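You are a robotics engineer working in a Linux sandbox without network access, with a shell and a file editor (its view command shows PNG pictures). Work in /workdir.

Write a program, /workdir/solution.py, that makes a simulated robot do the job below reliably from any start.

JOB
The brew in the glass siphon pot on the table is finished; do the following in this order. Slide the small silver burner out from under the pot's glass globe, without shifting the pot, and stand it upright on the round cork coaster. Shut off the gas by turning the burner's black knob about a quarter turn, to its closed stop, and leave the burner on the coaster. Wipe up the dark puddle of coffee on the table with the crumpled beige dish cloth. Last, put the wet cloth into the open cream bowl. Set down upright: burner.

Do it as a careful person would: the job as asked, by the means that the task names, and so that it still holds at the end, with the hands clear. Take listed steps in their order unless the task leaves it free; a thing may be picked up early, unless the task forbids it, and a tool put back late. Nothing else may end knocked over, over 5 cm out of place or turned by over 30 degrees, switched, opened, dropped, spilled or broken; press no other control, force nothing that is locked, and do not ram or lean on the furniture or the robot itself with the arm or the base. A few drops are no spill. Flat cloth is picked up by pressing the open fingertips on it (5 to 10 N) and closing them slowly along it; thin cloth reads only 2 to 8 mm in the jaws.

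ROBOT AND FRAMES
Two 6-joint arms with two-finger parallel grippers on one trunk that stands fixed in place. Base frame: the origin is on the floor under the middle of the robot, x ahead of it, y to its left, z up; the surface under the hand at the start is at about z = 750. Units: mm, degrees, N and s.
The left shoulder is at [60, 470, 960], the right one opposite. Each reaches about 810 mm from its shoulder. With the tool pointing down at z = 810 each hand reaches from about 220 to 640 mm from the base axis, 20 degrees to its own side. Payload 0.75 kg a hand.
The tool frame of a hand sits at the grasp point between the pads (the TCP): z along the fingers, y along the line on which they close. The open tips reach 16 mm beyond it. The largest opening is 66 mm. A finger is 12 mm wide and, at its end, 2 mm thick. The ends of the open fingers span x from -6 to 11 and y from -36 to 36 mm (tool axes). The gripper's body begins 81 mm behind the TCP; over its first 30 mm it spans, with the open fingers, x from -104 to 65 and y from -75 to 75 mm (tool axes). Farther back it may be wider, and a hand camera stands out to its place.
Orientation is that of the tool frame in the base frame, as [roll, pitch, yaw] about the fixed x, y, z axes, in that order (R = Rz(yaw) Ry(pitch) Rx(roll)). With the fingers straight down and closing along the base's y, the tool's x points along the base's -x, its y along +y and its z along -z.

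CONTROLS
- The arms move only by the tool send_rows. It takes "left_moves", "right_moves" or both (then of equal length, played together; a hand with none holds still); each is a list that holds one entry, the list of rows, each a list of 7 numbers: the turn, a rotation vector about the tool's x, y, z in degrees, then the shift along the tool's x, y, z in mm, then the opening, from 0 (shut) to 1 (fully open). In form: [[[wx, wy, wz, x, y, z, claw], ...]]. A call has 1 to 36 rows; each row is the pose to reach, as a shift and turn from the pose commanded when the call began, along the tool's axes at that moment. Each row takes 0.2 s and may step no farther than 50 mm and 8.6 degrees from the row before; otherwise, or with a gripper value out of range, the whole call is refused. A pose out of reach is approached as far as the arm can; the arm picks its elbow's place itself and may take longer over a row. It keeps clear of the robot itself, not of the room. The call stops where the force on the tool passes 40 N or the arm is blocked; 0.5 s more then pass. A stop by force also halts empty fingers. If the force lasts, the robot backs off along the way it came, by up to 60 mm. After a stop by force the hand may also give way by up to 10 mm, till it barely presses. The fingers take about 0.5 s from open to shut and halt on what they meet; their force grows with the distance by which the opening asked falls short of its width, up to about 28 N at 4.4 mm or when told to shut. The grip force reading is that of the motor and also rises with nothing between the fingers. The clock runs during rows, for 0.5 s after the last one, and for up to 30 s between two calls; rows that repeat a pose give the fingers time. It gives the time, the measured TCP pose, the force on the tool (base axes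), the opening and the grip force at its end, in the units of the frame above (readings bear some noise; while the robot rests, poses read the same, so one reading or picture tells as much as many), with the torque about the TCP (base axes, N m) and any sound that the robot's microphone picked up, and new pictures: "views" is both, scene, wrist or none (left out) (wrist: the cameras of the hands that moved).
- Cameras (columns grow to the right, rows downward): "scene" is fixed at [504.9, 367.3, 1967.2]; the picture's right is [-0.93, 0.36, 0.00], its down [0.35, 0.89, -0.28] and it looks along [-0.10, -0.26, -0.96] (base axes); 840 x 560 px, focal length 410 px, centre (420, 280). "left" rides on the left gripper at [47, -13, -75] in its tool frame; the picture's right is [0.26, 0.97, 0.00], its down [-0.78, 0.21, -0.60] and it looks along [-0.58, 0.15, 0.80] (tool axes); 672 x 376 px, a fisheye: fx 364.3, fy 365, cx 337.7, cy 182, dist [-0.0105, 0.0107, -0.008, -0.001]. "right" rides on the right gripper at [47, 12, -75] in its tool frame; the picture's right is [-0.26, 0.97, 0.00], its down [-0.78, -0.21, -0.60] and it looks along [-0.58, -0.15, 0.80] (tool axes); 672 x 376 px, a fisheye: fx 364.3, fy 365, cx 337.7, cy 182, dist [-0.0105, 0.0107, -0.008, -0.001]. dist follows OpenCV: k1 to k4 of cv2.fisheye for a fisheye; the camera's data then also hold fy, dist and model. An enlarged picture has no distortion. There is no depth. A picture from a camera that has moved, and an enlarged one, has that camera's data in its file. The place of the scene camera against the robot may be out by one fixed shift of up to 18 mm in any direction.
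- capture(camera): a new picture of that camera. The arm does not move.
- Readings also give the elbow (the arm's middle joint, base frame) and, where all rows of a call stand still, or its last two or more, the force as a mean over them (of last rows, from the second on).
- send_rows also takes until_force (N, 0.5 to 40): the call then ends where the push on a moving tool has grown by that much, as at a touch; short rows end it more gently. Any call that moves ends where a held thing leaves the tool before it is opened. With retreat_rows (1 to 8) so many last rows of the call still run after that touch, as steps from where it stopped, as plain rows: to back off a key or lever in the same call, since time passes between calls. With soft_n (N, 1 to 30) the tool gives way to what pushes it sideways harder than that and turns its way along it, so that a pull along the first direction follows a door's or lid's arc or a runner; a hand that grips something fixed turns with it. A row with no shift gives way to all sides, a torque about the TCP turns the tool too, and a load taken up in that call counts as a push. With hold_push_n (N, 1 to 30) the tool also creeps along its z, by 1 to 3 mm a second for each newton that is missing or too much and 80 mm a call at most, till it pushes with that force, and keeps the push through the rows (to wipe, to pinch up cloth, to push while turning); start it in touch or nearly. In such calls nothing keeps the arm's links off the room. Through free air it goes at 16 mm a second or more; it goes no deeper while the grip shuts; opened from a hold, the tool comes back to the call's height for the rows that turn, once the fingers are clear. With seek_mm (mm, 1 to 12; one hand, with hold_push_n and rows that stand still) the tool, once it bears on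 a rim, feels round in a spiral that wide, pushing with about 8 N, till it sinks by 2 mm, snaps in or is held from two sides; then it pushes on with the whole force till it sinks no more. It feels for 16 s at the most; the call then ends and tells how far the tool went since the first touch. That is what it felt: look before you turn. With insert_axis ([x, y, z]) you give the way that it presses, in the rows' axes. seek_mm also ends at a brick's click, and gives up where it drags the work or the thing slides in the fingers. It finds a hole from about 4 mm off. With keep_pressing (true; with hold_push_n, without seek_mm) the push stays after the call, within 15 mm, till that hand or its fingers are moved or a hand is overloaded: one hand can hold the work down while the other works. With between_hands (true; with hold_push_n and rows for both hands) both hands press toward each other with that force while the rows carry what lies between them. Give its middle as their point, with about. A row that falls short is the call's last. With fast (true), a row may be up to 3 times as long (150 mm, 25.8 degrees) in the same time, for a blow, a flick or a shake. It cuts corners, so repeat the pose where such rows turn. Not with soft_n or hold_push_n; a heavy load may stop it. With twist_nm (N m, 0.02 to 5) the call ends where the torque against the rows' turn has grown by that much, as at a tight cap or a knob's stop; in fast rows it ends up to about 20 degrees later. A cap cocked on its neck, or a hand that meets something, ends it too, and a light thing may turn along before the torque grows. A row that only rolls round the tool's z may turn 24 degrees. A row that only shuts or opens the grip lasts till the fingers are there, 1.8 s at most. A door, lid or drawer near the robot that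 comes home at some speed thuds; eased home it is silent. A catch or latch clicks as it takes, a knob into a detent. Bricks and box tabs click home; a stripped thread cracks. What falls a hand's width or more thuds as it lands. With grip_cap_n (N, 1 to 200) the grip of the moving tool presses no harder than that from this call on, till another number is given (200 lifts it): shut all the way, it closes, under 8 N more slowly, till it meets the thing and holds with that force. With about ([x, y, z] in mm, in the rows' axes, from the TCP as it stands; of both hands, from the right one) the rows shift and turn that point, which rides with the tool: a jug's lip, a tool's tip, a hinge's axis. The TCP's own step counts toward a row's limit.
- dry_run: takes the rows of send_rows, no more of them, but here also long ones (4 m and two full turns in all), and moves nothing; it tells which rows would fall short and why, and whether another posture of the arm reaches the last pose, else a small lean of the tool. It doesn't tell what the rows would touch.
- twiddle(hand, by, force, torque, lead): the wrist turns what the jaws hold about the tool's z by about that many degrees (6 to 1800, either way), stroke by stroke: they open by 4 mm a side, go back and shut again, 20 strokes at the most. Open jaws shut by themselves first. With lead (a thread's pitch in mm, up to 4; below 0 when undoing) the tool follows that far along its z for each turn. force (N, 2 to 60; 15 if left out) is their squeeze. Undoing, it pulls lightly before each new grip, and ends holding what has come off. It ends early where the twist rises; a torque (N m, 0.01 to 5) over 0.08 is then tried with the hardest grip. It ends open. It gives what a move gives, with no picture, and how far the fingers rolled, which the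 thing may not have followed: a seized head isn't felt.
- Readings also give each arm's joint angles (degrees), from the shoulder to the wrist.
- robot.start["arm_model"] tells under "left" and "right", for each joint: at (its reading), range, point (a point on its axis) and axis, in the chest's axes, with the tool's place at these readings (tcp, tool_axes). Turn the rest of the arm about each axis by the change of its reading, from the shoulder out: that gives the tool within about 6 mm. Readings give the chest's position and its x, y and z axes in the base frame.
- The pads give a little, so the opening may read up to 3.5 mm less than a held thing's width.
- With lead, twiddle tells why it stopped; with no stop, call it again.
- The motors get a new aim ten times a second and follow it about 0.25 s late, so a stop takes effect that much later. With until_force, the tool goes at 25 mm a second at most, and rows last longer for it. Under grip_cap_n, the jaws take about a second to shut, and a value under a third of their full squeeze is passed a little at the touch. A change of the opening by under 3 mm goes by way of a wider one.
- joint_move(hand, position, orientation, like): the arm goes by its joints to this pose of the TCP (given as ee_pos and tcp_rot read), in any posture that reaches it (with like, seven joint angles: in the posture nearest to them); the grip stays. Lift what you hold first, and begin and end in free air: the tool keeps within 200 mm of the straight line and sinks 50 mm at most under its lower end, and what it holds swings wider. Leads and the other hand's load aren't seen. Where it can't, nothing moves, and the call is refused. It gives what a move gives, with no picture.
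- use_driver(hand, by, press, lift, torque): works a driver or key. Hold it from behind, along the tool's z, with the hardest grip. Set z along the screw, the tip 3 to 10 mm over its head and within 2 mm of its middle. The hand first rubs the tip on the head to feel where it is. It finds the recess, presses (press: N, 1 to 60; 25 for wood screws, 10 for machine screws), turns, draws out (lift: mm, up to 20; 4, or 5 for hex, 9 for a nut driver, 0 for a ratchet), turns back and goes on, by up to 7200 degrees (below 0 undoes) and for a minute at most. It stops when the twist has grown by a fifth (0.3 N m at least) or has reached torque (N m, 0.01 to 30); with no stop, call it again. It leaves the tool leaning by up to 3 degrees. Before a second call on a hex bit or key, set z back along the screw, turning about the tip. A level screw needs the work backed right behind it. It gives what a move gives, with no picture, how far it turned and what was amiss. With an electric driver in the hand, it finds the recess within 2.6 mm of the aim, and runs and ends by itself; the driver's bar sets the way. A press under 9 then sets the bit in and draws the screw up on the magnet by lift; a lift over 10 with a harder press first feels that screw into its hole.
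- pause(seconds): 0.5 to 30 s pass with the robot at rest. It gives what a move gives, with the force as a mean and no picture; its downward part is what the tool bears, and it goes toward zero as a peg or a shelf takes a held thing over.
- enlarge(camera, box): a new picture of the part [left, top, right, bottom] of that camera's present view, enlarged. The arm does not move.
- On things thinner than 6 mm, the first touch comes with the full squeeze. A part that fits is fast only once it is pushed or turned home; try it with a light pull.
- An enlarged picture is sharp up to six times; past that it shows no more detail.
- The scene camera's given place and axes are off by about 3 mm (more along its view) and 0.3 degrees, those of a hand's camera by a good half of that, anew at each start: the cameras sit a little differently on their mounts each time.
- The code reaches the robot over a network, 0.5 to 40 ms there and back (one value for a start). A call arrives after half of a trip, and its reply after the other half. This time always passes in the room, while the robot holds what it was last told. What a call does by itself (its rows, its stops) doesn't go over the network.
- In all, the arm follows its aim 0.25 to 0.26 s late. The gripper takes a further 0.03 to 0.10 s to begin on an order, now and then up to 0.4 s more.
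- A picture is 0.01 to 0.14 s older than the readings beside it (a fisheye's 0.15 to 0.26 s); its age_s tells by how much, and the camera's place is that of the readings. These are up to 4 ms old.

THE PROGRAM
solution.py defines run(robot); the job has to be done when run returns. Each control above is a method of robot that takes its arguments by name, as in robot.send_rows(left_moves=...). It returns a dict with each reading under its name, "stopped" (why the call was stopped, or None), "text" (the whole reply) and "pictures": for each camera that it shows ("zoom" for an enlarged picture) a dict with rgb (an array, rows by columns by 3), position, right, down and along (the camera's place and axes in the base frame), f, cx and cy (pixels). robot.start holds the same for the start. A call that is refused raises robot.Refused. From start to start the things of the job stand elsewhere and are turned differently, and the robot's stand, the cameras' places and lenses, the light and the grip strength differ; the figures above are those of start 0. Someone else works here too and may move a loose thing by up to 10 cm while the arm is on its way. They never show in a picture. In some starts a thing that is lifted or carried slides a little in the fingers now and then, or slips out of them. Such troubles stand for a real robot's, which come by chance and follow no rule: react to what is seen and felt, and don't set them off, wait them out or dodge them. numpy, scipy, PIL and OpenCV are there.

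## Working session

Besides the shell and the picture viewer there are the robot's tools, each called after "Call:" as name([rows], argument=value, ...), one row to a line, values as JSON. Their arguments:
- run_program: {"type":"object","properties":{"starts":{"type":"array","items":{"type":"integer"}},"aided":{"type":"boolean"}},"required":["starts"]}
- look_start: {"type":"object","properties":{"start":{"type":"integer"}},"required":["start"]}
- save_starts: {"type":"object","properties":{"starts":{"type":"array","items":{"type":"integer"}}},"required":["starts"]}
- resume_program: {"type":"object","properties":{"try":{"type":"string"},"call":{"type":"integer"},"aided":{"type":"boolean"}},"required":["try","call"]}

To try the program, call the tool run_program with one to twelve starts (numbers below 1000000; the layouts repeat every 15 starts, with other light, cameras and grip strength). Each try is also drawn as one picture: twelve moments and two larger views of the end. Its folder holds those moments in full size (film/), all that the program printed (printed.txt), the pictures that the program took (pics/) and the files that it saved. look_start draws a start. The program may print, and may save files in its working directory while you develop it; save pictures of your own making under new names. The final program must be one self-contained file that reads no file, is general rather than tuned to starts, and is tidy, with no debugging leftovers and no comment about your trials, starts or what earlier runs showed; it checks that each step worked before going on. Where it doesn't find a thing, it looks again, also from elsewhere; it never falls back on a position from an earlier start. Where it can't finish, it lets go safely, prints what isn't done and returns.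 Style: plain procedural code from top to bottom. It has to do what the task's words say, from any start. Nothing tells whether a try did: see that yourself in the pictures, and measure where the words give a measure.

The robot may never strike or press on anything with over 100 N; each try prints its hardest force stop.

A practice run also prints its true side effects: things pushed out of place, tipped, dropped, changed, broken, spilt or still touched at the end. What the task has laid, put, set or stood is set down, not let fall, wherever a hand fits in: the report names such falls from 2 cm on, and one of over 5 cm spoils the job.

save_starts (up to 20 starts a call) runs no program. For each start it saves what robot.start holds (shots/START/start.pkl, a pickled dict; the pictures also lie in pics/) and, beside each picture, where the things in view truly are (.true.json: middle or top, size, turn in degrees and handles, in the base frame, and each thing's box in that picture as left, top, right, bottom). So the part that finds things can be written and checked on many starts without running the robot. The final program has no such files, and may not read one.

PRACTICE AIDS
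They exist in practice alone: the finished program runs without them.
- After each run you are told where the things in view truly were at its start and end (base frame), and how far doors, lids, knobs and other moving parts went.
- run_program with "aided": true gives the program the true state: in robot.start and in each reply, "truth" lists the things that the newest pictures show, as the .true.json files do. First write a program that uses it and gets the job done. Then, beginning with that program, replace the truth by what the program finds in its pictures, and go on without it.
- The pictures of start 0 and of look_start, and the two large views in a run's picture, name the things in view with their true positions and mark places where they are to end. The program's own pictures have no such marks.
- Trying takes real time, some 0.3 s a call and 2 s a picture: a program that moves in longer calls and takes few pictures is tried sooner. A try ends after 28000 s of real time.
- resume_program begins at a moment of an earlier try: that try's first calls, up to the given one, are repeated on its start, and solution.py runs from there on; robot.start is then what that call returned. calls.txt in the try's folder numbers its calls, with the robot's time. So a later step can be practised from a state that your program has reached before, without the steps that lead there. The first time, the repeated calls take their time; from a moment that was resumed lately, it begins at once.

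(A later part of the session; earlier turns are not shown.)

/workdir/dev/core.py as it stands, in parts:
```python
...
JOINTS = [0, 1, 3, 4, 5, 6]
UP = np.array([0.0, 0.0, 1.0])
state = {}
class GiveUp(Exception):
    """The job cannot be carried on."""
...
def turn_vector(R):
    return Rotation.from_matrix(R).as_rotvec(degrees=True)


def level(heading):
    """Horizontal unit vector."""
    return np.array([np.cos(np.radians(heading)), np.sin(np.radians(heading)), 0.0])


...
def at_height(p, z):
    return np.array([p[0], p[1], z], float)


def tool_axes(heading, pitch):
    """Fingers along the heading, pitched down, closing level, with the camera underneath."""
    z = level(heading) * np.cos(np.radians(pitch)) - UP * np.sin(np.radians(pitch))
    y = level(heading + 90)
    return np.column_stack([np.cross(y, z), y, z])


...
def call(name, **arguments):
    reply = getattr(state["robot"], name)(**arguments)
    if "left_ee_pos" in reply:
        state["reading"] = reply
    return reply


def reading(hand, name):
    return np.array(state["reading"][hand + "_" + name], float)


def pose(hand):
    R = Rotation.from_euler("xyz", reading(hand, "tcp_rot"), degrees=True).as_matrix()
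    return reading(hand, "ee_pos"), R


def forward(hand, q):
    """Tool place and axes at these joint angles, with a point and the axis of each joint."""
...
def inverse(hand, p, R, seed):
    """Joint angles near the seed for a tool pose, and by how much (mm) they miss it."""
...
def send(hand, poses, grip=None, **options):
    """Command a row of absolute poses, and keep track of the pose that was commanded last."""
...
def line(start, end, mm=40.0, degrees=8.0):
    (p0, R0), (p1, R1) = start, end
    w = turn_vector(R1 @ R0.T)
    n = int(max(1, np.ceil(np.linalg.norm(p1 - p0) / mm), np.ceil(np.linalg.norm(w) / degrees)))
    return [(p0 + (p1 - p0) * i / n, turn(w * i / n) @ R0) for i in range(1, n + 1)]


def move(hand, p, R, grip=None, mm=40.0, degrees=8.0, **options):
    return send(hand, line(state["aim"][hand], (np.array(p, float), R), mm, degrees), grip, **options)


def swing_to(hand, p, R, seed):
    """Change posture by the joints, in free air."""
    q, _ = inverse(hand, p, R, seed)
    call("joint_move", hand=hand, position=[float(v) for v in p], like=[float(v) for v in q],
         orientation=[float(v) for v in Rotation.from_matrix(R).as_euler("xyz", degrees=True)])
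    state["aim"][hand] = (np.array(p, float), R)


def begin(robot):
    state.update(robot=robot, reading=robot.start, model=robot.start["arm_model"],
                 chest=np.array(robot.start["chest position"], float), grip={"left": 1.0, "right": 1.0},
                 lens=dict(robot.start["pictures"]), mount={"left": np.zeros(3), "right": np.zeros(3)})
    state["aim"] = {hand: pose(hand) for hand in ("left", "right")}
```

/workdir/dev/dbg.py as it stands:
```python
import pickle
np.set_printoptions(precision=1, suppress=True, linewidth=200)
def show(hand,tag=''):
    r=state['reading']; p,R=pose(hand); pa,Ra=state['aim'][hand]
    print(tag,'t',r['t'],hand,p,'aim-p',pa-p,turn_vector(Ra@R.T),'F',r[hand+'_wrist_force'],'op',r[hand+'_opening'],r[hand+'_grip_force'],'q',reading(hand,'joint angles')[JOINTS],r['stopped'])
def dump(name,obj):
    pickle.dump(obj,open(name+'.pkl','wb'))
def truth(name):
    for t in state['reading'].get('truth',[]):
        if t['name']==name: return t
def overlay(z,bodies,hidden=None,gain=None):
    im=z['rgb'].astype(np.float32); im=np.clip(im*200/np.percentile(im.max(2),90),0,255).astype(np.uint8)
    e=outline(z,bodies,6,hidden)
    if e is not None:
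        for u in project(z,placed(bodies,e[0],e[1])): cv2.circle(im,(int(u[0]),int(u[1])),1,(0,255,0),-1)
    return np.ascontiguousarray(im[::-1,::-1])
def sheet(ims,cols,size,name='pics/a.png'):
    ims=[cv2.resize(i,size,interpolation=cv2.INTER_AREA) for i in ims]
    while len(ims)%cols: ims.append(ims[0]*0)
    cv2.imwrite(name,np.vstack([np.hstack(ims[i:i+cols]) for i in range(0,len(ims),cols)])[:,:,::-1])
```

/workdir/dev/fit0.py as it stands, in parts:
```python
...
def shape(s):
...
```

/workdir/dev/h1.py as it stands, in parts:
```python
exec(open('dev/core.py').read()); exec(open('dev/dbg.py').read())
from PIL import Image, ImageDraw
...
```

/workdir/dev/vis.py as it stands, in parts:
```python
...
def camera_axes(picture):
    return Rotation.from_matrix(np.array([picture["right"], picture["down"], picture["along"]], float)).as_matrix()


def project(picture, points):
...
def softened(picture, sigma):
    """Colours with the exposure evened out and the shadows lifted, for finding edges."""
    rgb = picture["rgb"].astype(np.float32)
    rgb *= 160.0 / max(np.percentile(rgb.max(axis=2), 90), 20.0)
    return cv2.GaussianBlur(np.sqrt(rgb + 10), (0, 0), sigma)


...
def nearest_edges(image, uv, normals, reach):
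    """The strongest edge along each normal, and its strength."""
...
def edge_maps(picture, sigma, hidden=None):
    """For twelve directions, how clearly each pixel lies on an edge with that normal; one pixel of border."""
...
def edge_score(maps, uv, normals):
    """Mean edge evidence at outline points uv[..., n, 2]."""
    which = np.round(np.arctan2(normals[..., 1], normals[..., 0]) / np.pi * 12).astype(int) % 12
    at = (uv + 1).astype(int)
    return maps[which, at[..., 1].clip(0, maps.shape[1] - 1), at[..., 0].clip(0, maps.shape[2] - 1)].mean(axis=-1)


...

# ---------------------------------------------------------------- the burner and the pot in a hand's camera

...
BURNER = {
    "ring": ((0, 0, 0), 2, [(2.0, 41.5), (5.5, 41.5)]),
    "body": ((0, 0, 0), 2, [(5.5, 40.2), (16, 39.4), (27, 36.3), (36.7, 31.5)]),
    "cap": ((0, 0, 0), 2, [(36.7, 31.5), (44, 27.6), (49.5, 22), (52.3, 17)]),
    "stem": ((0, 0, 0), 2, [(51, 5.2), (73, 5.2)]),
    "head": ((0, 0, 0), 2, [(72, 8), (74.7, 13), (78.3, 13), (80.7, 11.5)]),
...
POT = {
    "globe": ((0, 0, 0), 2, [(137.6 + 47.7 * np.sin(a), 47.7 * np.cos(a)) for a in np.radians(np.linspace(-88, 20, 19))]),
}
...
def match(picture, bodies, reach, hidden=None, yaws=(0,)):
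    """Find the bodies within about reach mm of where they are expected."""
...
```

Call:
run_program(starts=[5,21])

```text
start 5: the program ran to its end; ended at 325 s after 182 calls; force stops 0; side effects: siphon was pushed out of place; picture: runs/005_start5/film.png
truly, at the start (base frame, mm): butane burner middle [580.0, 80.0, 792.0], turned 180.0 degrees; coaster middle [289.0, 31.0, 753.0], turned 161.0 degrees; gas knob middle [580.0, 117.0, 789.0], turned to 90.0 degrees (shut 0.0, open 120.0); beige dish cloth middle [546.0, 438.0, 761.0], its own corners [[572.0, 416.0, 753.0], [510.0, 305.0, 754.0], [419.0, 523.0, 754.0], [655.0, 537.0, 755.0]], 68% lying open; cream waste bowl middle [340.0, 602.0, 784.0], turned 67.0 degrees; glass brewing chamber middle [580.0, 80.0, 979.0], turned 180.0 degrees; paper towel middle [471.0, -184.0, 753.0], its own corners [[588.0, -154.0, 752.0], [392.0, -105.0, 760.0], [361.0, -215.0, 751.0], [564.0, -265.0, 751.0]], 93% lying open; black chamber stand middle [488.0, -214.0, 786.0], turned 180.0 degrees; smoked plastic grounds cup middle [309.0, -271.0, 778.0], turned 172.0 degrees; bamboo stirring paddle middle [527.0, -196.0, 772.0], turned 142.0 degrees; black coffee scoop middle [420.0, -280.0, 756.0], turned 142.0 degrees; igniter button middle [580.0, 47.0, 795.0], slid to -0.0 (shut 0.0, open 4.0); glass siphon pot middle [604.0, 80.0, 850.0], turned 180.0 degrees
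truly, at the end (base frame, mm): butane burner middle [591.0, 116.0, 792.0], turned -169.0 degrees; coaster middle [289.0, 31.0, 753.0], turned 161.0 degrees; gas knob middle [583.0, 152.0, 789.0], turned to 90.0 degrees (shut 0.0, open 120.0); beige dish cloth middle [546.0, 438.0, 761.0], its own corners [[572.0, 416.0, 753.0], [510.0, 305.0, 754.0], [419.0, 523.0, 754.0], [655.0, 537.0, 755.0]], 68% lying open; cream waste bowl middle [340.0, 602.0, 784.0], turned 67.0 degrees; bamboo stirring paddle middle [527.0, -196.0, 772.0], turned 142.0 degrees; black chamber stand middle [488.0, -214.0, 786.0], turned 180.0 degrees; paper towel middle [471.0, -184.0, 753.0], its own corners [[588.0, -154.0, 752.0], [392.0, -105.0, 760.0], [361.0, -215.0, 751.0], [564.0, -265.0, 751.0]], 93% lying open; black coffee scoop middle [420.0, -280.0, 756.0], turned 142.0 degrees; smoked plastic grounds cup middle [309.0, -271.0, 778.0], turned 172.0 degrees; glass siphon pot middle [654.0, 96.0, 850.0], turned 160.0 degrees; glass brewing chamber middle [631.0, 104.0, 979.0], turned 160.0 degrees; igniter button middle [597.0, 83.0, 795.0], slid to -0.0 (shut 0.0, open 4.0)
truly, parts that move: gas knob turns from 0 (shut) to 120 (open) degrees: 90 at the start, 90 to 90 on the way, 90 at the end; igniter button slides from 0 (shut) to 4 (open) mm: -0 at the start, -0 to -0 on the way, -0 at the end

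start 21: the program ran to its end; ended at 325 s after 182 calls; force stops 0; side effects: none; picture: runs/005_start21/film.png
truly, at the start (base frame, mm): butane burner middle [580.0, -20.0, 792.0], turned 180.0 degrees; coaster middle [262.0, -116.0, 753.0], turned -44.0 degrees; gas knob middle [580.0, 17.0, 789.0], turned to 90.0 degrees (shut 0.0, open 120.0); beige dish cloth middle [546.0, 338.0, 761.0], its own corners [[571.0, 316.0, 753.0], [510.0, 205.0, 754.0], [419.0, 423.0, 754.0], [655.0, 437.0, 755.0]], 68% lying open; cream waste bowl middle [264.0, 542.0, 784.0], turned 2.0 degrees; glass brewing chamber middle [580.0, -20.0, 979.0], turned 180.0 degrees; igniter button middle [580.0, -53.0, 795.0], slid to -0.0 (shut 0.0, open 4.0); glass siphon pot middle [604.0, -20.0, 850.0], turned 180.0 degrees; paper towel middle [471.0, -284.0, 753.0], its own corners [[588.0, -254.0, 752.0], [392.0, -205.0, 760.0], [360.0, -315.0, 751.0], [564.0, -365.0, 751.0]], 93% lying open; black chamber stand middle [488.0, -314.0, 786.0], turned 180.0 degrees; bamboo stirring paddle middle [527.0, -296.0, 772.0], turned 142.0 degrees; smoked plastic grounds cup middle [309.0, -371.0, 778.0], turned 172.0 degrees; black coffee scoop middle [420.0, -380.0, 756.0], turned 142.0 degrees
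truly, at the end (base frame, mm): butane burner middle [580.0, -20.0, 792.0], turned 180.0 degrees; coaster middle [262.0, -116.0, 753.0], turned -44.0 degrees; beige dish cloth middle [546.0, 338.0, 761.0], its own corners [[571.0, 316.0, 753.0], [510.0, 205.0, 754.0], [419.0, 423.0, 754.0], [655.0, 437.0, 755.0]], 68% lying open; cream waste bowl middle [264.0, 542.0, 784.0], turned 2.0 degrees; bamboo stirring paddle middle [527.0, -296.0, 772.0], turned 142.0 degrees; black chamber stand middle [488.0, -314.0, 786.0], turned 180.0 degrees; paper towel middle [471.0, -284.0, 753.0], its own corners [[588.0, -254.0, 752.0], [392.0, -205.0, 760.0], [360.0, -315.0, 751.0], [564.0, -365.0, 751.0]], 93% lying open; glass brewing chamber middle [580.0, -20.0, 979.0], turned 180.0 degrees; glass siphon pot middle [604.0, -20.0, 850.0], turned 180.0 degrees; black coffee scoop middle [420.0, -380.0, 756.0], turned 142.0 degrees; smoked plastic grounds cup middle [309.0, -371.0, 778.0], turned 172.0 degrees
truly, parts that move: gas knob turns from 0 (shut) to 120 (open) degrees: 90 at the start, 90 to 90 on the way, 90 at the end; igniter button slides from 0 (shut) to 4 (open) mm: -0 at the start, -0 to -0 on the way, -0 at the end
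```

```bash
cd /workdir; cat > dev/h3.py <<'E'
for f in ('core','dbg'): exec(open(f'dev/{f}.py').read())
np.set_printoptions(precision=2)
for run in ('005_start5','005_start21'):
  d=pickle.load(open(f'runs/{run}/log.pkl','rb')); state['model']=d['model']; state['chest']=d['chest']
  for hand in ('left','right'):
    L=[l for l in d['log'] if l['hand']==hand]; D=[];X=[];SG=[];D0=[]
    for i,l in enumerate(L):
        state['reading']=l['r']; q=reading(hand,'joint angles'); p,R,P,A=forward(hand,q)
        lever=lambda j,x: np.cross(A[j],x-P[j])[2]/1000
        hand_c=P[4]+0.5*(p-P[4])
        X.append([lever(1,P[2]),lever(2,P[4]),lever(1,hand_c)-lever(1,P[4]),lever(3,hand_c),lever(4,hand_c)])
        D.append((l['qa']-q)[JOINTS]); D0.append((l['qa']-l['q0'])[JOINTS]); SG.append(l['sgn'])
        if run.endswith('21') and hand=='left' and i<20: print(p,l['n'],l['sgn'],D0[-1],D[-1])
    D=np.array(D);X=np.array(X);SG=np.array(SG); ok=np.arange(len(L))%4>0
    ok&=np.abs(D).max(1)<4
    for j in range(6):
        s=''
        for sg in (1,-1):
            m=ok&(SG[:,j]==sg)&((np.arange(len(L))%4!=2)|(j%2==0))
            cols={1:[0,1,2],2:[1,2],3:[3],4:[4]}.get(j,[]); Am=np.c_[np.ones(m.sum()),X[m][:,cols]]
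            c=np.linalg.lstsq(Am,D[m,j],rcond=None)[0]; s+=f' | {sg}: {c} sd {np.std(Am@c-D[m,j]):.2f}'
        print(run,hand,j,s)
E
python3 dev/h3.py
```

```text
005_start5 left 0  | 1: [0.13] sd 0.09 | -1: [-0.11] sd 0.08
005_start5 left 1  | 1: [-0.33  1.41 -0.91 -2.1 ] sd 0.09 | -1: [-0.46  5.54  3.63  0.02] sd 0.08
005_start5 left 2  | 1: [-0.18 -0.12 -2.83] sd 0.13 | -1: [0.42 3.66 3.69] sd 0.12
005_start5 left 3  | 1: [ 0.23 20.97] sd 0.17 | -1: [-0.07  6.31] sd 0.19
005_start5 left 4  | 1: [0.33 5.25] sd 0.10 | -1: [-0.2   1.16] sd 0.15
005_start5 left 5  | 1: [0.14] sd 0.17 | -1: [-0.03] sd 0.19
005_start5 right 0  | 1: [0.08] sd 0.08 | -1: [-0.05] sd 0.16
005_start5 right 1  | 1: [0.61 1.87 1.87 1.24] sd 0.04 | -1: [0.08 5.41 5.37 3.82] sd 0.10
005_start5 right 2  | 1: [ 0.53  2.06 -0.05] sd 0.13 | -1: [-0.58  0.23  0.46] sd 0.13
005_start5 right 3  | 1: [0.23 0.44] sd 0.46 | -1: [0.1  7.43] sd 0.38
005_start5 right 4  | 1: [0.36 3.06] sd 0.17 | -1: [-0.25  3.57] sd 0.16
005_start5 right 5  | 1: [0.07] sd 0.36 | -1: [-0.27] sd 0.35
[274.66 303.31 879.69] 2 [1, 1, 1, 1, 1, 1] [ 0.23  0.03 -0.08  0.11  0.5   0.18] [ 0.23  0.03 -0.08  0.01  0.3   0.18]
[319.79 302.09 910.74] 8 [-1, -1, -1, -1, -1, -1] [ 0.03 -1.57 -0.88 -0.29 -0.1   0.18] [ 0.03 -1.57 -0.78 -0.29 -0.1   0.18]
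[284.05 309.43 897.88] 8 [1, -1, 1, -1, 1, -1] [-0.07 -1.27  0.02  0.01  0.   -0.32] [-0.07 -1.27  0.02  0.01 -0.1  -0.32]
[310.35 293.73 892.95] 3 [-1, 1, -1, 1, -1, 1] [-0.27  0.13 -0.78  0.11 -0.2   0.28] [-0.27  0.03 -0.68  0.01 -0.2   0.28]
[424.3  389.57 873.62] 2 [1, 1, 1, 1, 1, 1] [ 0.18  0.22 -0.37  0.11  0.51  0.23] [ 0.18  0.12 -0.47  0.01  0.51  0.23]
[465.73 412.42 909.07] 8 [-1, -1, -1, -1, -1, -1] [-0.32 -2.08 -0.87 -0.09 -0.29 -0.27] [-0.22 -2.08 -0.77 -0.09 -0.29 -0.27]
[432.09 399.81 895.24] 8 [1, -1, 1, -1, 1, -1] [ 0.08 -1.78 -0.07 -0.09  0.41  0.03] [ 0.08 -1.78 -0.17 -0.09  0.41  0.03]
[462.35 402.35 887.93] 3 [-1, 1, -1, 1, -1, 1] [-0.22 -0.18 -0.57  0.11 -0.39  0.33] [-0.02 -0.18 -0.57  0.01 -0.19  0.33]
[538.37 404.34 866.33] 2 [1, 1, 1, 1, 1, 1] [ 0.12 -0.53  0.31  0.31  0.18 -0.13] [ 0.12 -0.53  0.31  0.21 -0.02 -0.13]
[572.97 436.38 905.67] 8 [-1, -1, -1, -1, -1, -1] [-0.28 -2.53 -0.89  0.01 -0.32 -0.53] [-0.28 -2.53 -0.89  0.01 -0.22 -0.53]
[543.36 415.83 890.79] 8 [1, -1, 1, -1, 1, -1] [ 0.02 -2.23 -0.39  0.01  0.68 -0.13] [ 0.02 -2.23 -0.39  0.01  0.68 -0.13]
[569.23 424.87 882.5 ] 3 [-1, 1, -1, 1, -1, 1] [-0.28 -0.23 -0.79  0.21 -0.42  0.07] [-0.18 -0.23 -0.69  0.21 -0.42  0.07]
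[339.36 541.93 975.16] 2 [1, 1, 1, 1, 1, 1] [ 0.32  0.13  0.02 -0.08  0.22  0.36] [ 0.02 -0.07  0.02 -0.08  0.02  0.06]
[ 357.46  577.06 1014.87] 8 [-1, -1, -1, -1, -1, -1] [-0.18 -1.77 -0.58  0.02 -0.18 -0.44] [-0.08 -1.67 -0.48  0.02 -0.18 -0.34]
[333.8  554.21 993.84] 8 [1, -1, 1, -1, 1, -1] [ 0.12 -1.17 -0.28  0.02  0.42 -0.04] [ 0.02 -1.07 -0.28  0.02  0.32 -0.04]
[362.79 566.01 994.67] 3 [-1, 1, -1, 1, -1, 1] [ 0.12 -0.07 -0.58 -0.08 -0.48  0.46] [ 0.12 -0.17 -0.58 -0.18 -0.38  0.46]
[274.01  58.72 866.43] 2 [1, 1, 1, 1, 1, 1] [ 0.07 -0.36  0.3   0.2   0.31  0.02] [ 0.07 -0.66  0.3   0.    0.01  0.02]
[321.78  46.7  908.3 ] 8 [-1, -1, -1, -1, -1, -1] [-0.33 -2.66 -0.5  -0.1  -0.39 -0.38] [-0.23 -2.46 -0.5  -0.1  -0.19 -0.28]
[288.43  62.2  892.93] 8 [1, -1, 1, -1, 1, -1] [ 0.27 -2.16  0.   -0.2   0.31  0.02] [ 0.27 -2.16 -0.1  -0.2   0.31  0.02]
[309.51  44.19 883.04] 3 [-1, 1, -1, 1, -1, 1] [-0.23 -0.16 -0.8   0.4  -0.19 -0.18] [-0.23 -0.26 -0.7   0.3  -0.19 -0.18]
005_start21 left 0  | 1: [0.09] sd 0.11 | -1: [-0.12] sd 0.13
005_start21 left 1  | 1: [0.05 0.36 0.55 0.19] sd 0.08 | -1: [-0.15  3.99  4.99  7.25] sd 0.08
005_start21 left 2  | 1: [0.99 4.31 2.16] sd 0.09 | -1: [0.2  3.16 2.97] sd 0.19
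005_start21 left 3  | 1: [0.07 1.91] sd 0.19 | -1: [-0.15  3.06] sd 0.21
005_start21 left 4  | 1: [0.32 6.18] sd 0.22 | -1: [-0.22  0.8 ] sd 0.19
005_start21 left 5  | 1: [0.16] sd 0.22 | -1: [-0.1] sd 0.29
005_start21 right 0  | 1: [0.02] sd 0.17 | -1: [-0.05] sd 0.11
005_start21 right 1  | 1: [1.12 2.74 3.02 3.91] sd 0.06 | -1: [0.02 5.96 5.07 0.92] sd 0.09
005_start21 right 2  | 1: [ 0.45  2.27 -0.96] sd 0.16 | -1: [-0.24  1.36  1.16] sd 0.17
005_start21 right 3  | 1: [0.16 4.19] sd 0.37 | -1: [ -0.34 -11.18] sd 0.34
005_start21 right 4  | 1: [0.34 1.95] sd 0.13 | -1: [-0.2   2.16] sd 0.16
005_start21 right 5  | 1: [0.15] sd 0.32 | -1: [0.08] sd 0.42
```

```bash
cd /workdir; cat > dev/c1.py <<'E'
for f in ('core','vis','dbg'): exec(open(f'dev/{f}.py').read())
for s in (0,3,7,12):
    d=pickle.load(open(f'shots/{s}/start.pkl','rb')); state['reading']=d
    for h in ('left','right'):
        p,R=pose(h); c=d['pictures'][h]; print(s,h,R.T@(c['position']-p),np.round(camera_axes(c)@R,3).ravel().tolist(),c['f'],c['cx'],c['cy'])
ims=[]
d=pickle.load(open(f'shots/3/start.pkl','rb')); state['reading']=d
for h in ('left','right'):
    c=d['pictures'][h]; im=np.clip(c['rgb']*1.8,0,255).astype(np.uint8); im=cv2.resize(im,None,fx=2,fy=2,interpolation=cv2.INTER_CUBIC); p,R=pose(h)
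    for sg in (1,-1):
        for X in ([-1.6,33,16],[8.4,33,16],[-7,34.5,0],[11.7,34.5,0],[8.4,35,16]):
            u=project(c,p+R@(np.array(X)*[1,sg,1]))*2; cv2.circle(im,(int(u[0]),int(u[1])),2,(0,255,0),-1)
    ims.append(im)
cv2.imwrite('pics/a.png',np.vstack(ims)[:,:,::-1])
E
python3 dev/c1.py
```

```text
0 left [ 47.7 -11.9 -76. ] [0.255, 0.967, 0.0, -0.775, 0.205, -0.597, -0.577, 0.152, 0.802] 364.3 337.7 182.0
0 right [ 47.   13.7 -74.9] [-0.257, 0.966, 0.001, -0.775, -0.206, -0.597, -0.577, -0.154, 0.802] 364.3 337.7 182.0
3 left [ 47.8 -12.4 -76. ] [0.257, 0.966, 0.001, -0.775, 0.207, -0.597, -0.577, 0.153, 0.802] 364.3 337.7 182.0
3 right [ 48.3  12.8 -74.8] [-0.256, 0.967, 0.0, -0.776, -0.205, -0.597, -0.577, -0.153, 0.802] 364.3 337.7 182.0
7 left [ 47.2 -12.  -76. ] [0.257, 0.967, -0.0, -0.776, 0.206, -0.596, -0.576, 0.153, 0.803] 364.3 337.7 182.0
7 right [ 47.1  13.6 -74.7] [-0.256, 0.967, 0.001, -0.776, -0.205, -0.597, -0.577, -0.153, 0.802] 364.3 337.7 182.0
12 left [ 46.5 -12.4 -76.1] [0.258, 0.966, -0.001, -0.775, 0.207, -0.597, -0.576, 0.154, 0.802] 364.3 337.7 182.0
12 right [ 46.1  11.4 -74.7] [-0.254, 0.967, 0.0, -0.776, -0.204, -0.596, -0.577, -0.152, 0.803] 364.3 337.7 182.0
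```

View /workdir/pics/a.png

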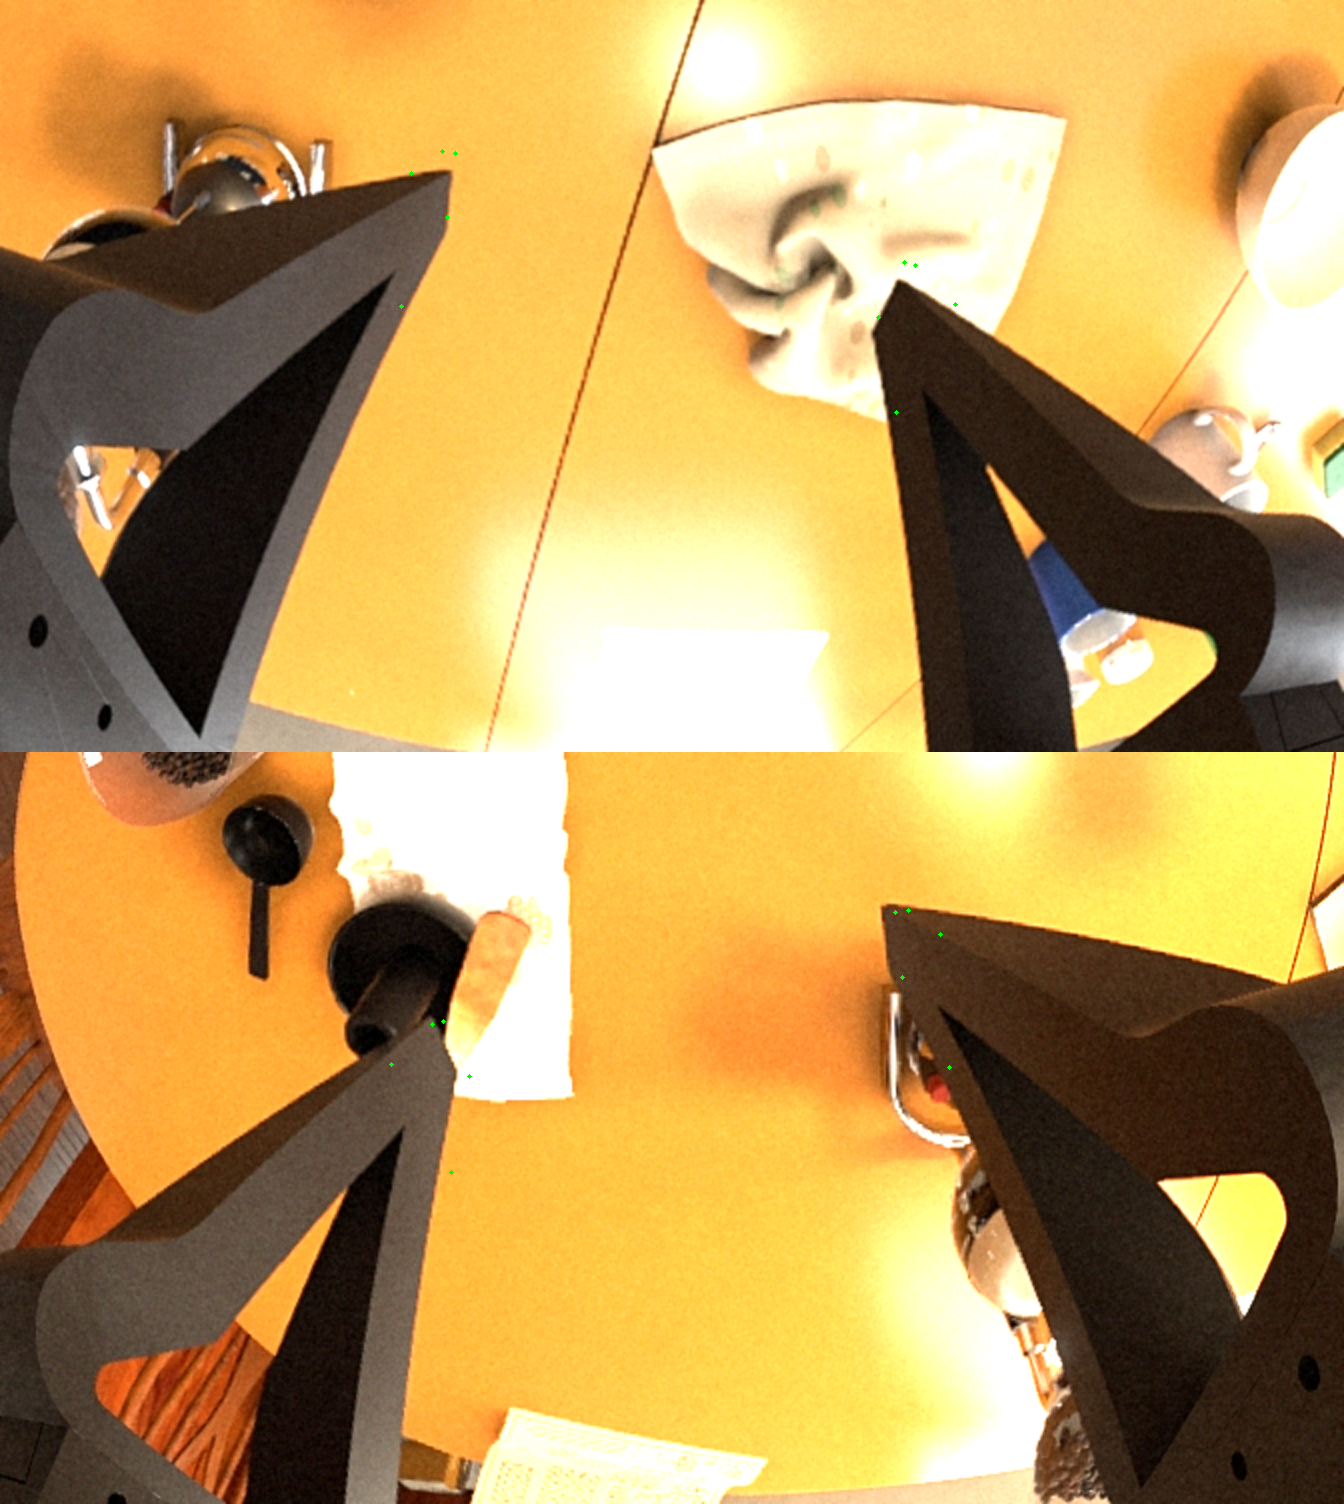

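Call:
save_starts(starts=[15,16,17,18,19,20,21,22,23,24,25,26,27,28,29,30,31,32,33,34])

```text
shots/15: start.pkl, pics/000_scene.true.json, pics/000_right.true.json, pics/000_left.true.json
shots/16: start.pkl, pics/000_scene.true.json, pics/000_right.true.json, pics/000_left.true.json
shots/17: start.pkl, pics/000_scene.true.json, pics/000_right.true.json, pics/000_left.true.json
shots/18: start.pkl, pics/000_scene.true.json, pics/000_right.true.json, pics/000_left.true.json
shots/19: start.pkl, pics/000_scene.true.json, pics/000_right.true.json, pics/000_left.true.json
shots/20: start.pkl, pics/000_scene.true.json, pics/000_right.true.json, pics/000_left.true.json
shots/21: start.pkl, pics/000_scene.true.json, pics/000_right.true.json, pics/000_left.true.json
shots/22: start.pkl, pics/000_scene.true.json, pics/000_right.true.json, pics/000_left.true.json
shots/23: start.pkl, pics/000_scene.true.json, pics/000_right.true.json, pics/000_left.true.json
shots/24: start.pkl, pics/000_scene.true.json, pics/000_right.true.json, pics/000_left.true.json
shots/25: start.pkl, pics/000_scene.true.json, pics/000_right.true.json, pics/000_left.true.json
shots/26: start.pkl, pics/000_scene.true.json, pics/000_right.true.json, pics/000_left.true.json
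shots/27: start.pkl, pics/000_scene.true.json, pics/000_right.true.json, pics/000_left.true.json
shots/28: start.pkl, pics/000_scene.true.json, pics/000_right.true.json, pics/000_left.true.json
shots/29: start.pkl, pics/000_scene.true.json, pics/000_right.true.json, pics/000_left.true.json
shots/30: start.pkl, pics/000_scene.true.json, pics/000_right.true.json, pics/000_left.true.json
shots/31: start.pkl, pics/000_scene.true.json, pics/000_right.true.json, pics/000_left.true.json
shots/32: start.pkl, pics/000_scene.true.json, pics/000_right.true.json, pics/000_left.true.json
shots/33: start.pkl, pics/000_scene.true.json, pics/000_right.true.json, pics/000_left.true.json
shots/34: start.pkl, pics/000_scene.true.json, pics/000_right.true.json, pics/000_left.true.json
```

```bash
cd /workdir; cat > dev/c2.py <<'E'
for f in ('core','vis','dbg'): exec(open(f'dev/{f}.py').read())
np.set_printoptions(precision=2)
V=[]
for s in range(35):
    d=pickle.load(open(f'shots/{s}/start.pkl','rb')); state['reading']=d
    for h in ('left','right'):
        p,R=pose(h); c=dict(d['pictures'][h]); A=camera_axes(c)@R
        c.update(position=R.T@(c['position']-p),right=A[0],down=A[1],along=A[2]); V.append((h,c,softened(c,0.7),d[h+'_opening']))
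g0=np.array([-1.6,16,8.4,16, -15.5,3.5,-25, 13,11,-10, 2.])
def edges(g,op):
    xa,za,xb,zb,xc,yc,zc,xd,yd,zd,th=g; E=[]
    for sg in (1,-1):
        A,B,C,B2,D=[np.array([x,sg*(op/2+y),z]) for x,y,z in ((xa,0,za),(xb,0,zb),(xc,yc,zc),(xb,th,zb),(xd,yd,zd))]
        for a,b,n in ((A,C,24),(A,B,8),(B2,D,16)):
            t=np.linspace(0.15 if n==8 else 0.05,0.85 if n==8 else 1,n)[:,None]; E.append(np.stack([a+(b-a)*t,a+(b-a)*(t+0.01)],1))
    return np.vstack(E)
def nrm(c,E):
    u=project(c,E); t=u[:,1]-u[:,0]; return u[:,0],t[:,::-1]*[1,-1]/np.linalg.norm(t,axis=1)[:,None]
g=g0.copy(); sh=np.zeros((len(V),3))
for it,reach in enumerate((14,12,10,8,6,4,3,3,2,2)):
    O=[]
    for i,(h,c,im,op) in enumerate(V):
        E=edges(g,op); u,n=nrm(c,E-sh[i]); q,w=nearest_edges(im,u,n,reach); w=np.minimum(w/1.5,1); O.append((q,n,w))
        sh[i]=least_squares(lambda x:np.r_[((project(c,E[:,0]-x)-q)*n).sum(1)*w,0.2*x],sh[i],loss='cauchy',f_scale=reach/4).x
    m=sh.mean(0); sh-=m; g[[0,2,4,7]]-=m[0]; g[[1,3,6,9]]-=m[2]
    if it>1:
      f=lambda x:np.concatenate([((project(c,edges(x,op)[:,0]-sh[i])-O[i][0])*O[i][1]).sum(1)*O[i][2] for i,(h,c,im,op) in enumerate(V)]+[(x-g0)*[.3,.3,.3,.3,.3,.3,30,.3,.3,30,10]])
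      g=least_squares(f,g,loss='soft_l1',f_scale=reach/4).x; print(g,np.median(np.abs(f(g))),m)
for k,h in enumerate(('left','right')):
    print(h,sh[k::2].mean(0),sh[k::2].std(0),'given sd',np.std([v[1]['position'] for v in V[k::2]],axis=0),'true sd',np.std([v[1]['position'] for v in V[k::2]]+sh[k::2],axis=0))
print(sh[:8])
E
python3 dev/c2.py
```

```text
[ -1.65  16.25   8.29  16.2  -15.3    3.55 -25.    13.54  13.06 -10.     2.04] 0.35818889484577077 [-0.    0.1   0.04]
[ -1.6   16.18   8.29  16.22 -15.41   3.62 -25.    13.48  13.71 -10.     2.06] 0.3218134839134882 [-0.08  0.1   0.01]
[ -1.57  16.17   8.29  16.22 -15.54   3.7  -25.    13.44  13.83 -10.     2.06] 0.31002822148235415 [-0.02  0.1   0.06]
[ -1.54  16.16   8.29  16.21 -15.69   3.78 -25.    13.41  13.94 -10.     2.07] 0.3102910837350312 [-0.02  0.11  0.06]
[ -1.53  16.17   8.28  16.21 -15.83   3.86 -25.    13.37  14.05 -10.     2.1 ] 0.3116188334777893 [-0.01  0.11  0.04]
[ -1.53  16.18   8.28  16.21 -15.92   3.91 -25.    13.35  14.13 -10.     2.11] 0.3103937816190311 [-0.01  0.11  0.03]
[ -1.53  16.19   8.25  16.19 -16.     3.95 -25.    13.34  14.15 -10.     2.24] 0.30868687974742626 [-0.02  0.11  0.06]
[ -1.53  16.21   8.24  16.19 -16.06   3.98 -25.    13.33  14.2  -10.     2.27] 0.30738987419616015 [-0.01  0.11  0.05]
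left [-0.05  0.09  0.9 ] [1.31 1.35 1.53] given sd [0.5  0.49 0.14] true sd [1.31 1.13 1.54]
right [ 0.05 -0.09 -0.9 ] [1.69 1.48 1.89] given sd [0.78 0.97 0.18] true sd [1.27 1.11 1.87]
[[-1.25 -2.23 -0.12]
 [ 0.48 -1.83  1.65]
 [ 0.71 -1.34  0.62]
 [-0.71 -1.38 -1.54]
 [ 1.33 -1.35 -0.04]
 [-1.92 -2.03  1.33]
 [ 2.65 -0.08  0.73]
 [-0.91  1.62 -0.6 ]]
```

```bash
cd /workdir; python3 - <<'E'
t=open('dev/core.py').read()
a=t.index('def swing_to')
t=t[:a]+'''def friction_leads(hand, q):
    """How far (degrees) each joint's aim has to lead before it turns backward (row 0) or forward (row 1)."""
    points = forward(hand, q)[2]
    lever = np.linalg.norm((points[4] - points[1])[:2]) / 1000
    return np.array([[-0.2, -5.0 * lever, -0.8, -0.3, -0.3, -0.3], [0.2, -0.6 * lever, 0.15, 0.3, 0.35, 0.3]])


def joints(hand):
    return inverse(hand, *pose(hand), reading(hand, "joint angles"))[0]


def glide(hand, poses, grip=None, rest=1, **options):
    """Take the tool itself through these poses, with each joint's aim leading by what its friction swallows."""
    q = joints(hand)
    lead = (inverse(hand, *state["aim"][hand], q)[0] - q)[JOINTS]
    settled, way, aims = q[JOINTS], np.zeros(6, int), [state["aim"][hand]]
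    for k, (p, R) in enumerate(poses):
        before, (q, miss) = q, inverse(hand, p, R, q)
        if miss > 3:
            raise GiveUp("the %s arm cannot reach %s" % (hand, np.round(p)))
        moving = np.abs(q[JOINTS] - settled) > [0.05, 0.05, 0.08, 0.2, 0.12, 0.3]
        way = np.where(moving, np.sign(q[JOINTS] - settled), way)
        settled = np.where(moving, q[JOINTS], settled)
        leads = friction_leads(hand, q) + state["learnt"][hand]
        lead = np.where(way > 0, leads[1], np.where(way < 0, leads[0], lead))
        for angles in [before, q] if k == 0 else [q]:
            led = angles.copy()
            led[JOINTS] += lead
            aims += line(aims[-1], forward(hand, led)[:2], 48.0, 8.4)
    reply = send(hand, aims[1:] + aims[-1:] * rest, grip, **options)
    if not reply["stopped"] and rest:
        short = np.clip((q - joints(hand))[JOINTS], -0.6, 0.6) * [0.7, 0.9, 0.8, 0.5, 0.6, 0.5]
        learnt = state["learnt"][hand] + np.array([way < 0, way > 0]) * short
        state["learnt"][hand] = np.clip(learnt, -1, 1) if np.isfinite(learnt).all() else state["learnt"][hand]
    return reply


def steer(hand, p, R, grip=None, mm=30.0, degrees=6.0, within=None, **options):
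    """A straight move of the tool itself; with `within`, it is repeated until the tool is that near."""
    p = np.array(p, float)
    for _ in range(6):
        reply = glide(hand, line(pose(hand), (p, R), mm, degrees), grip, **options)
        if reply["stopped"] or within is None or np.linalg.norm(pose(hand)[0] - p) < within:
            break
    return reply


'''+t[a:]
t=t.replace('''    state["aim"] = {hand: pose(hand) for hand in ("left", "right")}
''','''    state["aim"] = {hand: pose(hand) for hand in ("left", "right")}
    state["learnt"] = {hand: np.zeros((2, 6)) for hand in ("left", "right")}
''')
open('dev/core.py','w').write(t)
t=open('dev/vis.py').read()
a=t.index('# ---------------------------------------------------------------- the burner and')
t=t[:a]+'''def present_view(camera):
    """The camera's data as it stands now, without a new picture."""
    view = dict(state["lens"][camera])
    if camera != "scene":
        (p0, R0), (p, R) = state["first pose"][camera], pose(camera)
        view["position"] = p + R @ (R0.T @ (view["position"] - p0) + state["mount"][camera])
        view["right"], view["down"], view["along"] = camera_axes(view) @ R0 @ R.T
    return view


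def close_up(camera, points):
    """An enlarged picture that covers these points, as far as the camera sees them."""
    view = present_view(camera)
    height, width = view["rgb"].shape[:2]
    uv = project(view, points)
    size = np.clip(np.ptp(uv, axis=0), 90, [width, height])
    corner = np.clip((uv.min(axis=0) + uv.max(axis=0) - size) / 2, 0, [width, height] - size)
    picture = call("enlarge", camera=camera, box=[int(v) for v in np.r_[corner, corner + size]])["pictures"]["zoom"]
    if camera != "scene":
        picture["position"] = view["position"]
    return picture


def ball(centre, radius):
    corners = np.stack(np.meshgrid(*[[-1, 0, 1]] * 3), axis=-1).reshape(-1, 3)
    return centre + radius * corners / np.maximum(np.linalg.norm(corners, axis=1), 1)[:, None]


# A finger's corners in the tool frame, y counted outward from its pad.
FINGER = np.array([(-1.5, 0, 16.2), (8.25, 0, 16.2), (8.25, 2.2, 16.2), (-1.5, 2.2, 16.2), (-16, 4, -25), (13.3, 14.2, -10),
                   (-27, 7, -52), (-24, 26, -45), (19, 5, -35), (19, 24, -35), (29, 7, -48), (29, 27, -46)])


def fingers(hand):
    """The corners of both fingers in the base frame."""
    p, R = pose(hand)
    half = float(reading(hand, "opening")) / 2
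    return [((FINGER + [0, half, 0]) * [1, side, 1]) @ R.T + p for side in (1, -1)]


def finger_mask(picture, hand):
    mask = np.zeros(picture["rgb"].shape[:2], np.uint8)
    for corners in fingers(hand):
        points = np.concatenate([corners[:4].mean(axis=0) * (1 - s) + corners * s for s in (0.5, 0.75, 1.0)])
        points = points[(points - picture["position"]) @ camera_axes(picture)[2] > 12]
        cv2.fillConvexPoly(mask, cv2.convexHull(project(picture, points).astype(np.int32)), 1)
    return cv2.dilate(mask, np.ones((13, 13), np.uint8))


def calibrate_camera(hand):
    """Find where the hand's camera sits on its mount, from the edges of the open fingers."""
    ends = np.array([[corners[a] + (corners[b] - corners[a]) * (s + d) for d in (0, 0.01)] for corners in fingers(hand)
                     for a, b, shares in ((0, 4, np.linspace(0.03, 0.9, 30)), (0, 1, np.linspace(0.15, 0.85, 14)),
                                          (2, 5, np.linspace(0.05, 0.9, 22))) for s in shares])
    picture = close_up(hand, np.concatenate([ball(end, 5) for end in ends[::4, 0]]))
    along = np.diff(project(picture, ends), axis=1)[:, 0]
    normals = along[:, ::-1] * [1, -1] / np.linalg.norm(along, axis=1)[:, None]
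    grid = np.stack(np.meshgrid(*[np.arange(-6, 6.1, 0.6)] * 3), axis=-1).reshape(-1, 3)
    shift = grid[edge_score(edge_maps(picture, 2.0), project(picture, ends[:, 0] - grid[:, None]), normals).argmax()]
    image = softened(picture, 1.0)
    for reach in (6, 4, 3):
        seen, strength = nearest_edges(image, project(picture, ends[:, 0] - shift), normals, reach)
        fit = least_squares(lambda x: ((project(picture, ends[:, 0] - x) - seen) * normals).sum(axis=1)
                            * np.minimum(strength, 1), shift, loss="cauchy", f_scale=reach / 4)
        shift = fit.x
    if np.mean((np.abs(fit.fun) < 1.5) & (strength > 0.4)) < 0.6:
        return False
    state["mount"][hand] = state["mount"][hand] + pose(hand)[1].T @ shift
    return True


'''+t[a:]
open('dev/vis.py','w').write(t)
t=open('dev/core.py').read()
t=t.replace('''    state["learnt"] = {''','''    state["first pose"] = dict(state["aim"])
    state["learnt"] = {''')
open('dev/core.py','w').write(t)
E
cat > dev/e5.py <<'E'
N=[0]
def see(hand,bodies,reach,radius=62,h=62,yaws=(0,)):
    z=close_up(hand,ball(bodies[0][1]+h*UP,radius)); hid=finger_mask(z,hand)
    b,q=match(z,bodies,reach,hid,yaws); N[0]+=1
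    dump(f'see{N[0]}',dict(z=z,b=b,b0=bodies,hid=hid,q=q)); cv2.imwrite(f'see{N[0]}.png',overlay(z,b,hid)[:,:,::-1])
    p,R=pose(hand)
    print('see',N[0],hand,'q %.2f'%q,b[0][1],turn_vector(b[0][2]),'head in tool',R.T@(b[0][1]+b[0][2]@[0,0,76.5]-p),'pot',b[-1][1]-b[0][1])
    return b
def snap(name,X,r=70,cam='left'):
    z=close_up(cam,ball(X,r)); im=z['rgb'] if cam=='scene' else z['rgb'][::-1,::-1]; cv2.imwrite(name+'.png',im[:,:,::-1])
def run(robot):
    begin(robot)
    B=at_height(truth('butane burner')['centre'],750); C=np.array(truth('coaster')['centre'])
    print(calibrate_camera('left'),calibrate_camera('right'),state['mount'])
    move('left',B+[-130,250,250],tool_axes(-45,80))
    move('left',B+[-40,190,130],tool_axes(-75,50))
    swing_to('right',B-230*level(35)+[0,0,200],tool_axes(35,20),[45,45,0,90,0,-40,0]); show('right')
    steer('right',B-115*level(35)+[0,0,90],tool_axes(35,22),rest=2); show('right')
    b=see('right',[(BURNER,B,np.eye(3)),(POT,B,np.eye(3))],36,95,85)
    HEAD=np.array([0.5,0,8.])
    def grasp(b,back):
        R=b[0][2]@tool_axes(35,8); return b[0][1]+b[0][2]@([0,0,76.5]-back*level(35))-R@HEAD,R
    for back in (55,22,0,0):
        p,R=grasp(b,back); steer('right',p,R,mm=12,within=1.2,rest=2); show('right',f'err {pose("right")[0]-p}')
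        b=see('right',b,6,55,75)
    snap('a1',B+[0,0,60])
    send('right',[state['aim']['right']]*8,0.0,grip_cap_n=20); show('right')
    b=see('right',b,6,55,75); snap('a2',B+[0,0,60])
    p,R=pose('right')
    steer('right',p+[0,0,3],R,within=1); show('right',f'{pose("right")[0]-p}'); snap('a3',B+[0,0,60])
    for s,h in ((8,3),(18,4),(30,6),(45,10),(60,14),(90,16)):
        steer('right',p+[-s,0,h],R,mm=4); show('right',f'{pose("right")[0]-p-[-s,0,h]}')
        if s in (30,90): snap(f'b{s}',B+[-s,0,60])
    print(state['learnt'])
    q=pose('right')[0]; snap('c',B+[-90,0,60],100,'scene')
    goal=p+at_height(C-B,16)
    steer('right',goal,R,mm=15,within=2); show('right'); snap('d',C+[0,0,60],100,'scene')
    steer('right',goal-[0,0,11],R,mm=3,within=1.5); show('right'); snap('e',C+[0,0,60])
    send('right',[state['aim']['right']]*5,1.0); show('right')
    steer('right',goal-60*level(35)+[0,0,10],R,mm=15); snap('f',C+[0,0,60],100,'scene')
E
cat dev/core.py dev/vis.py dev/dbg.py dev/e5.py > solution.py
```

```text
(no output)
```

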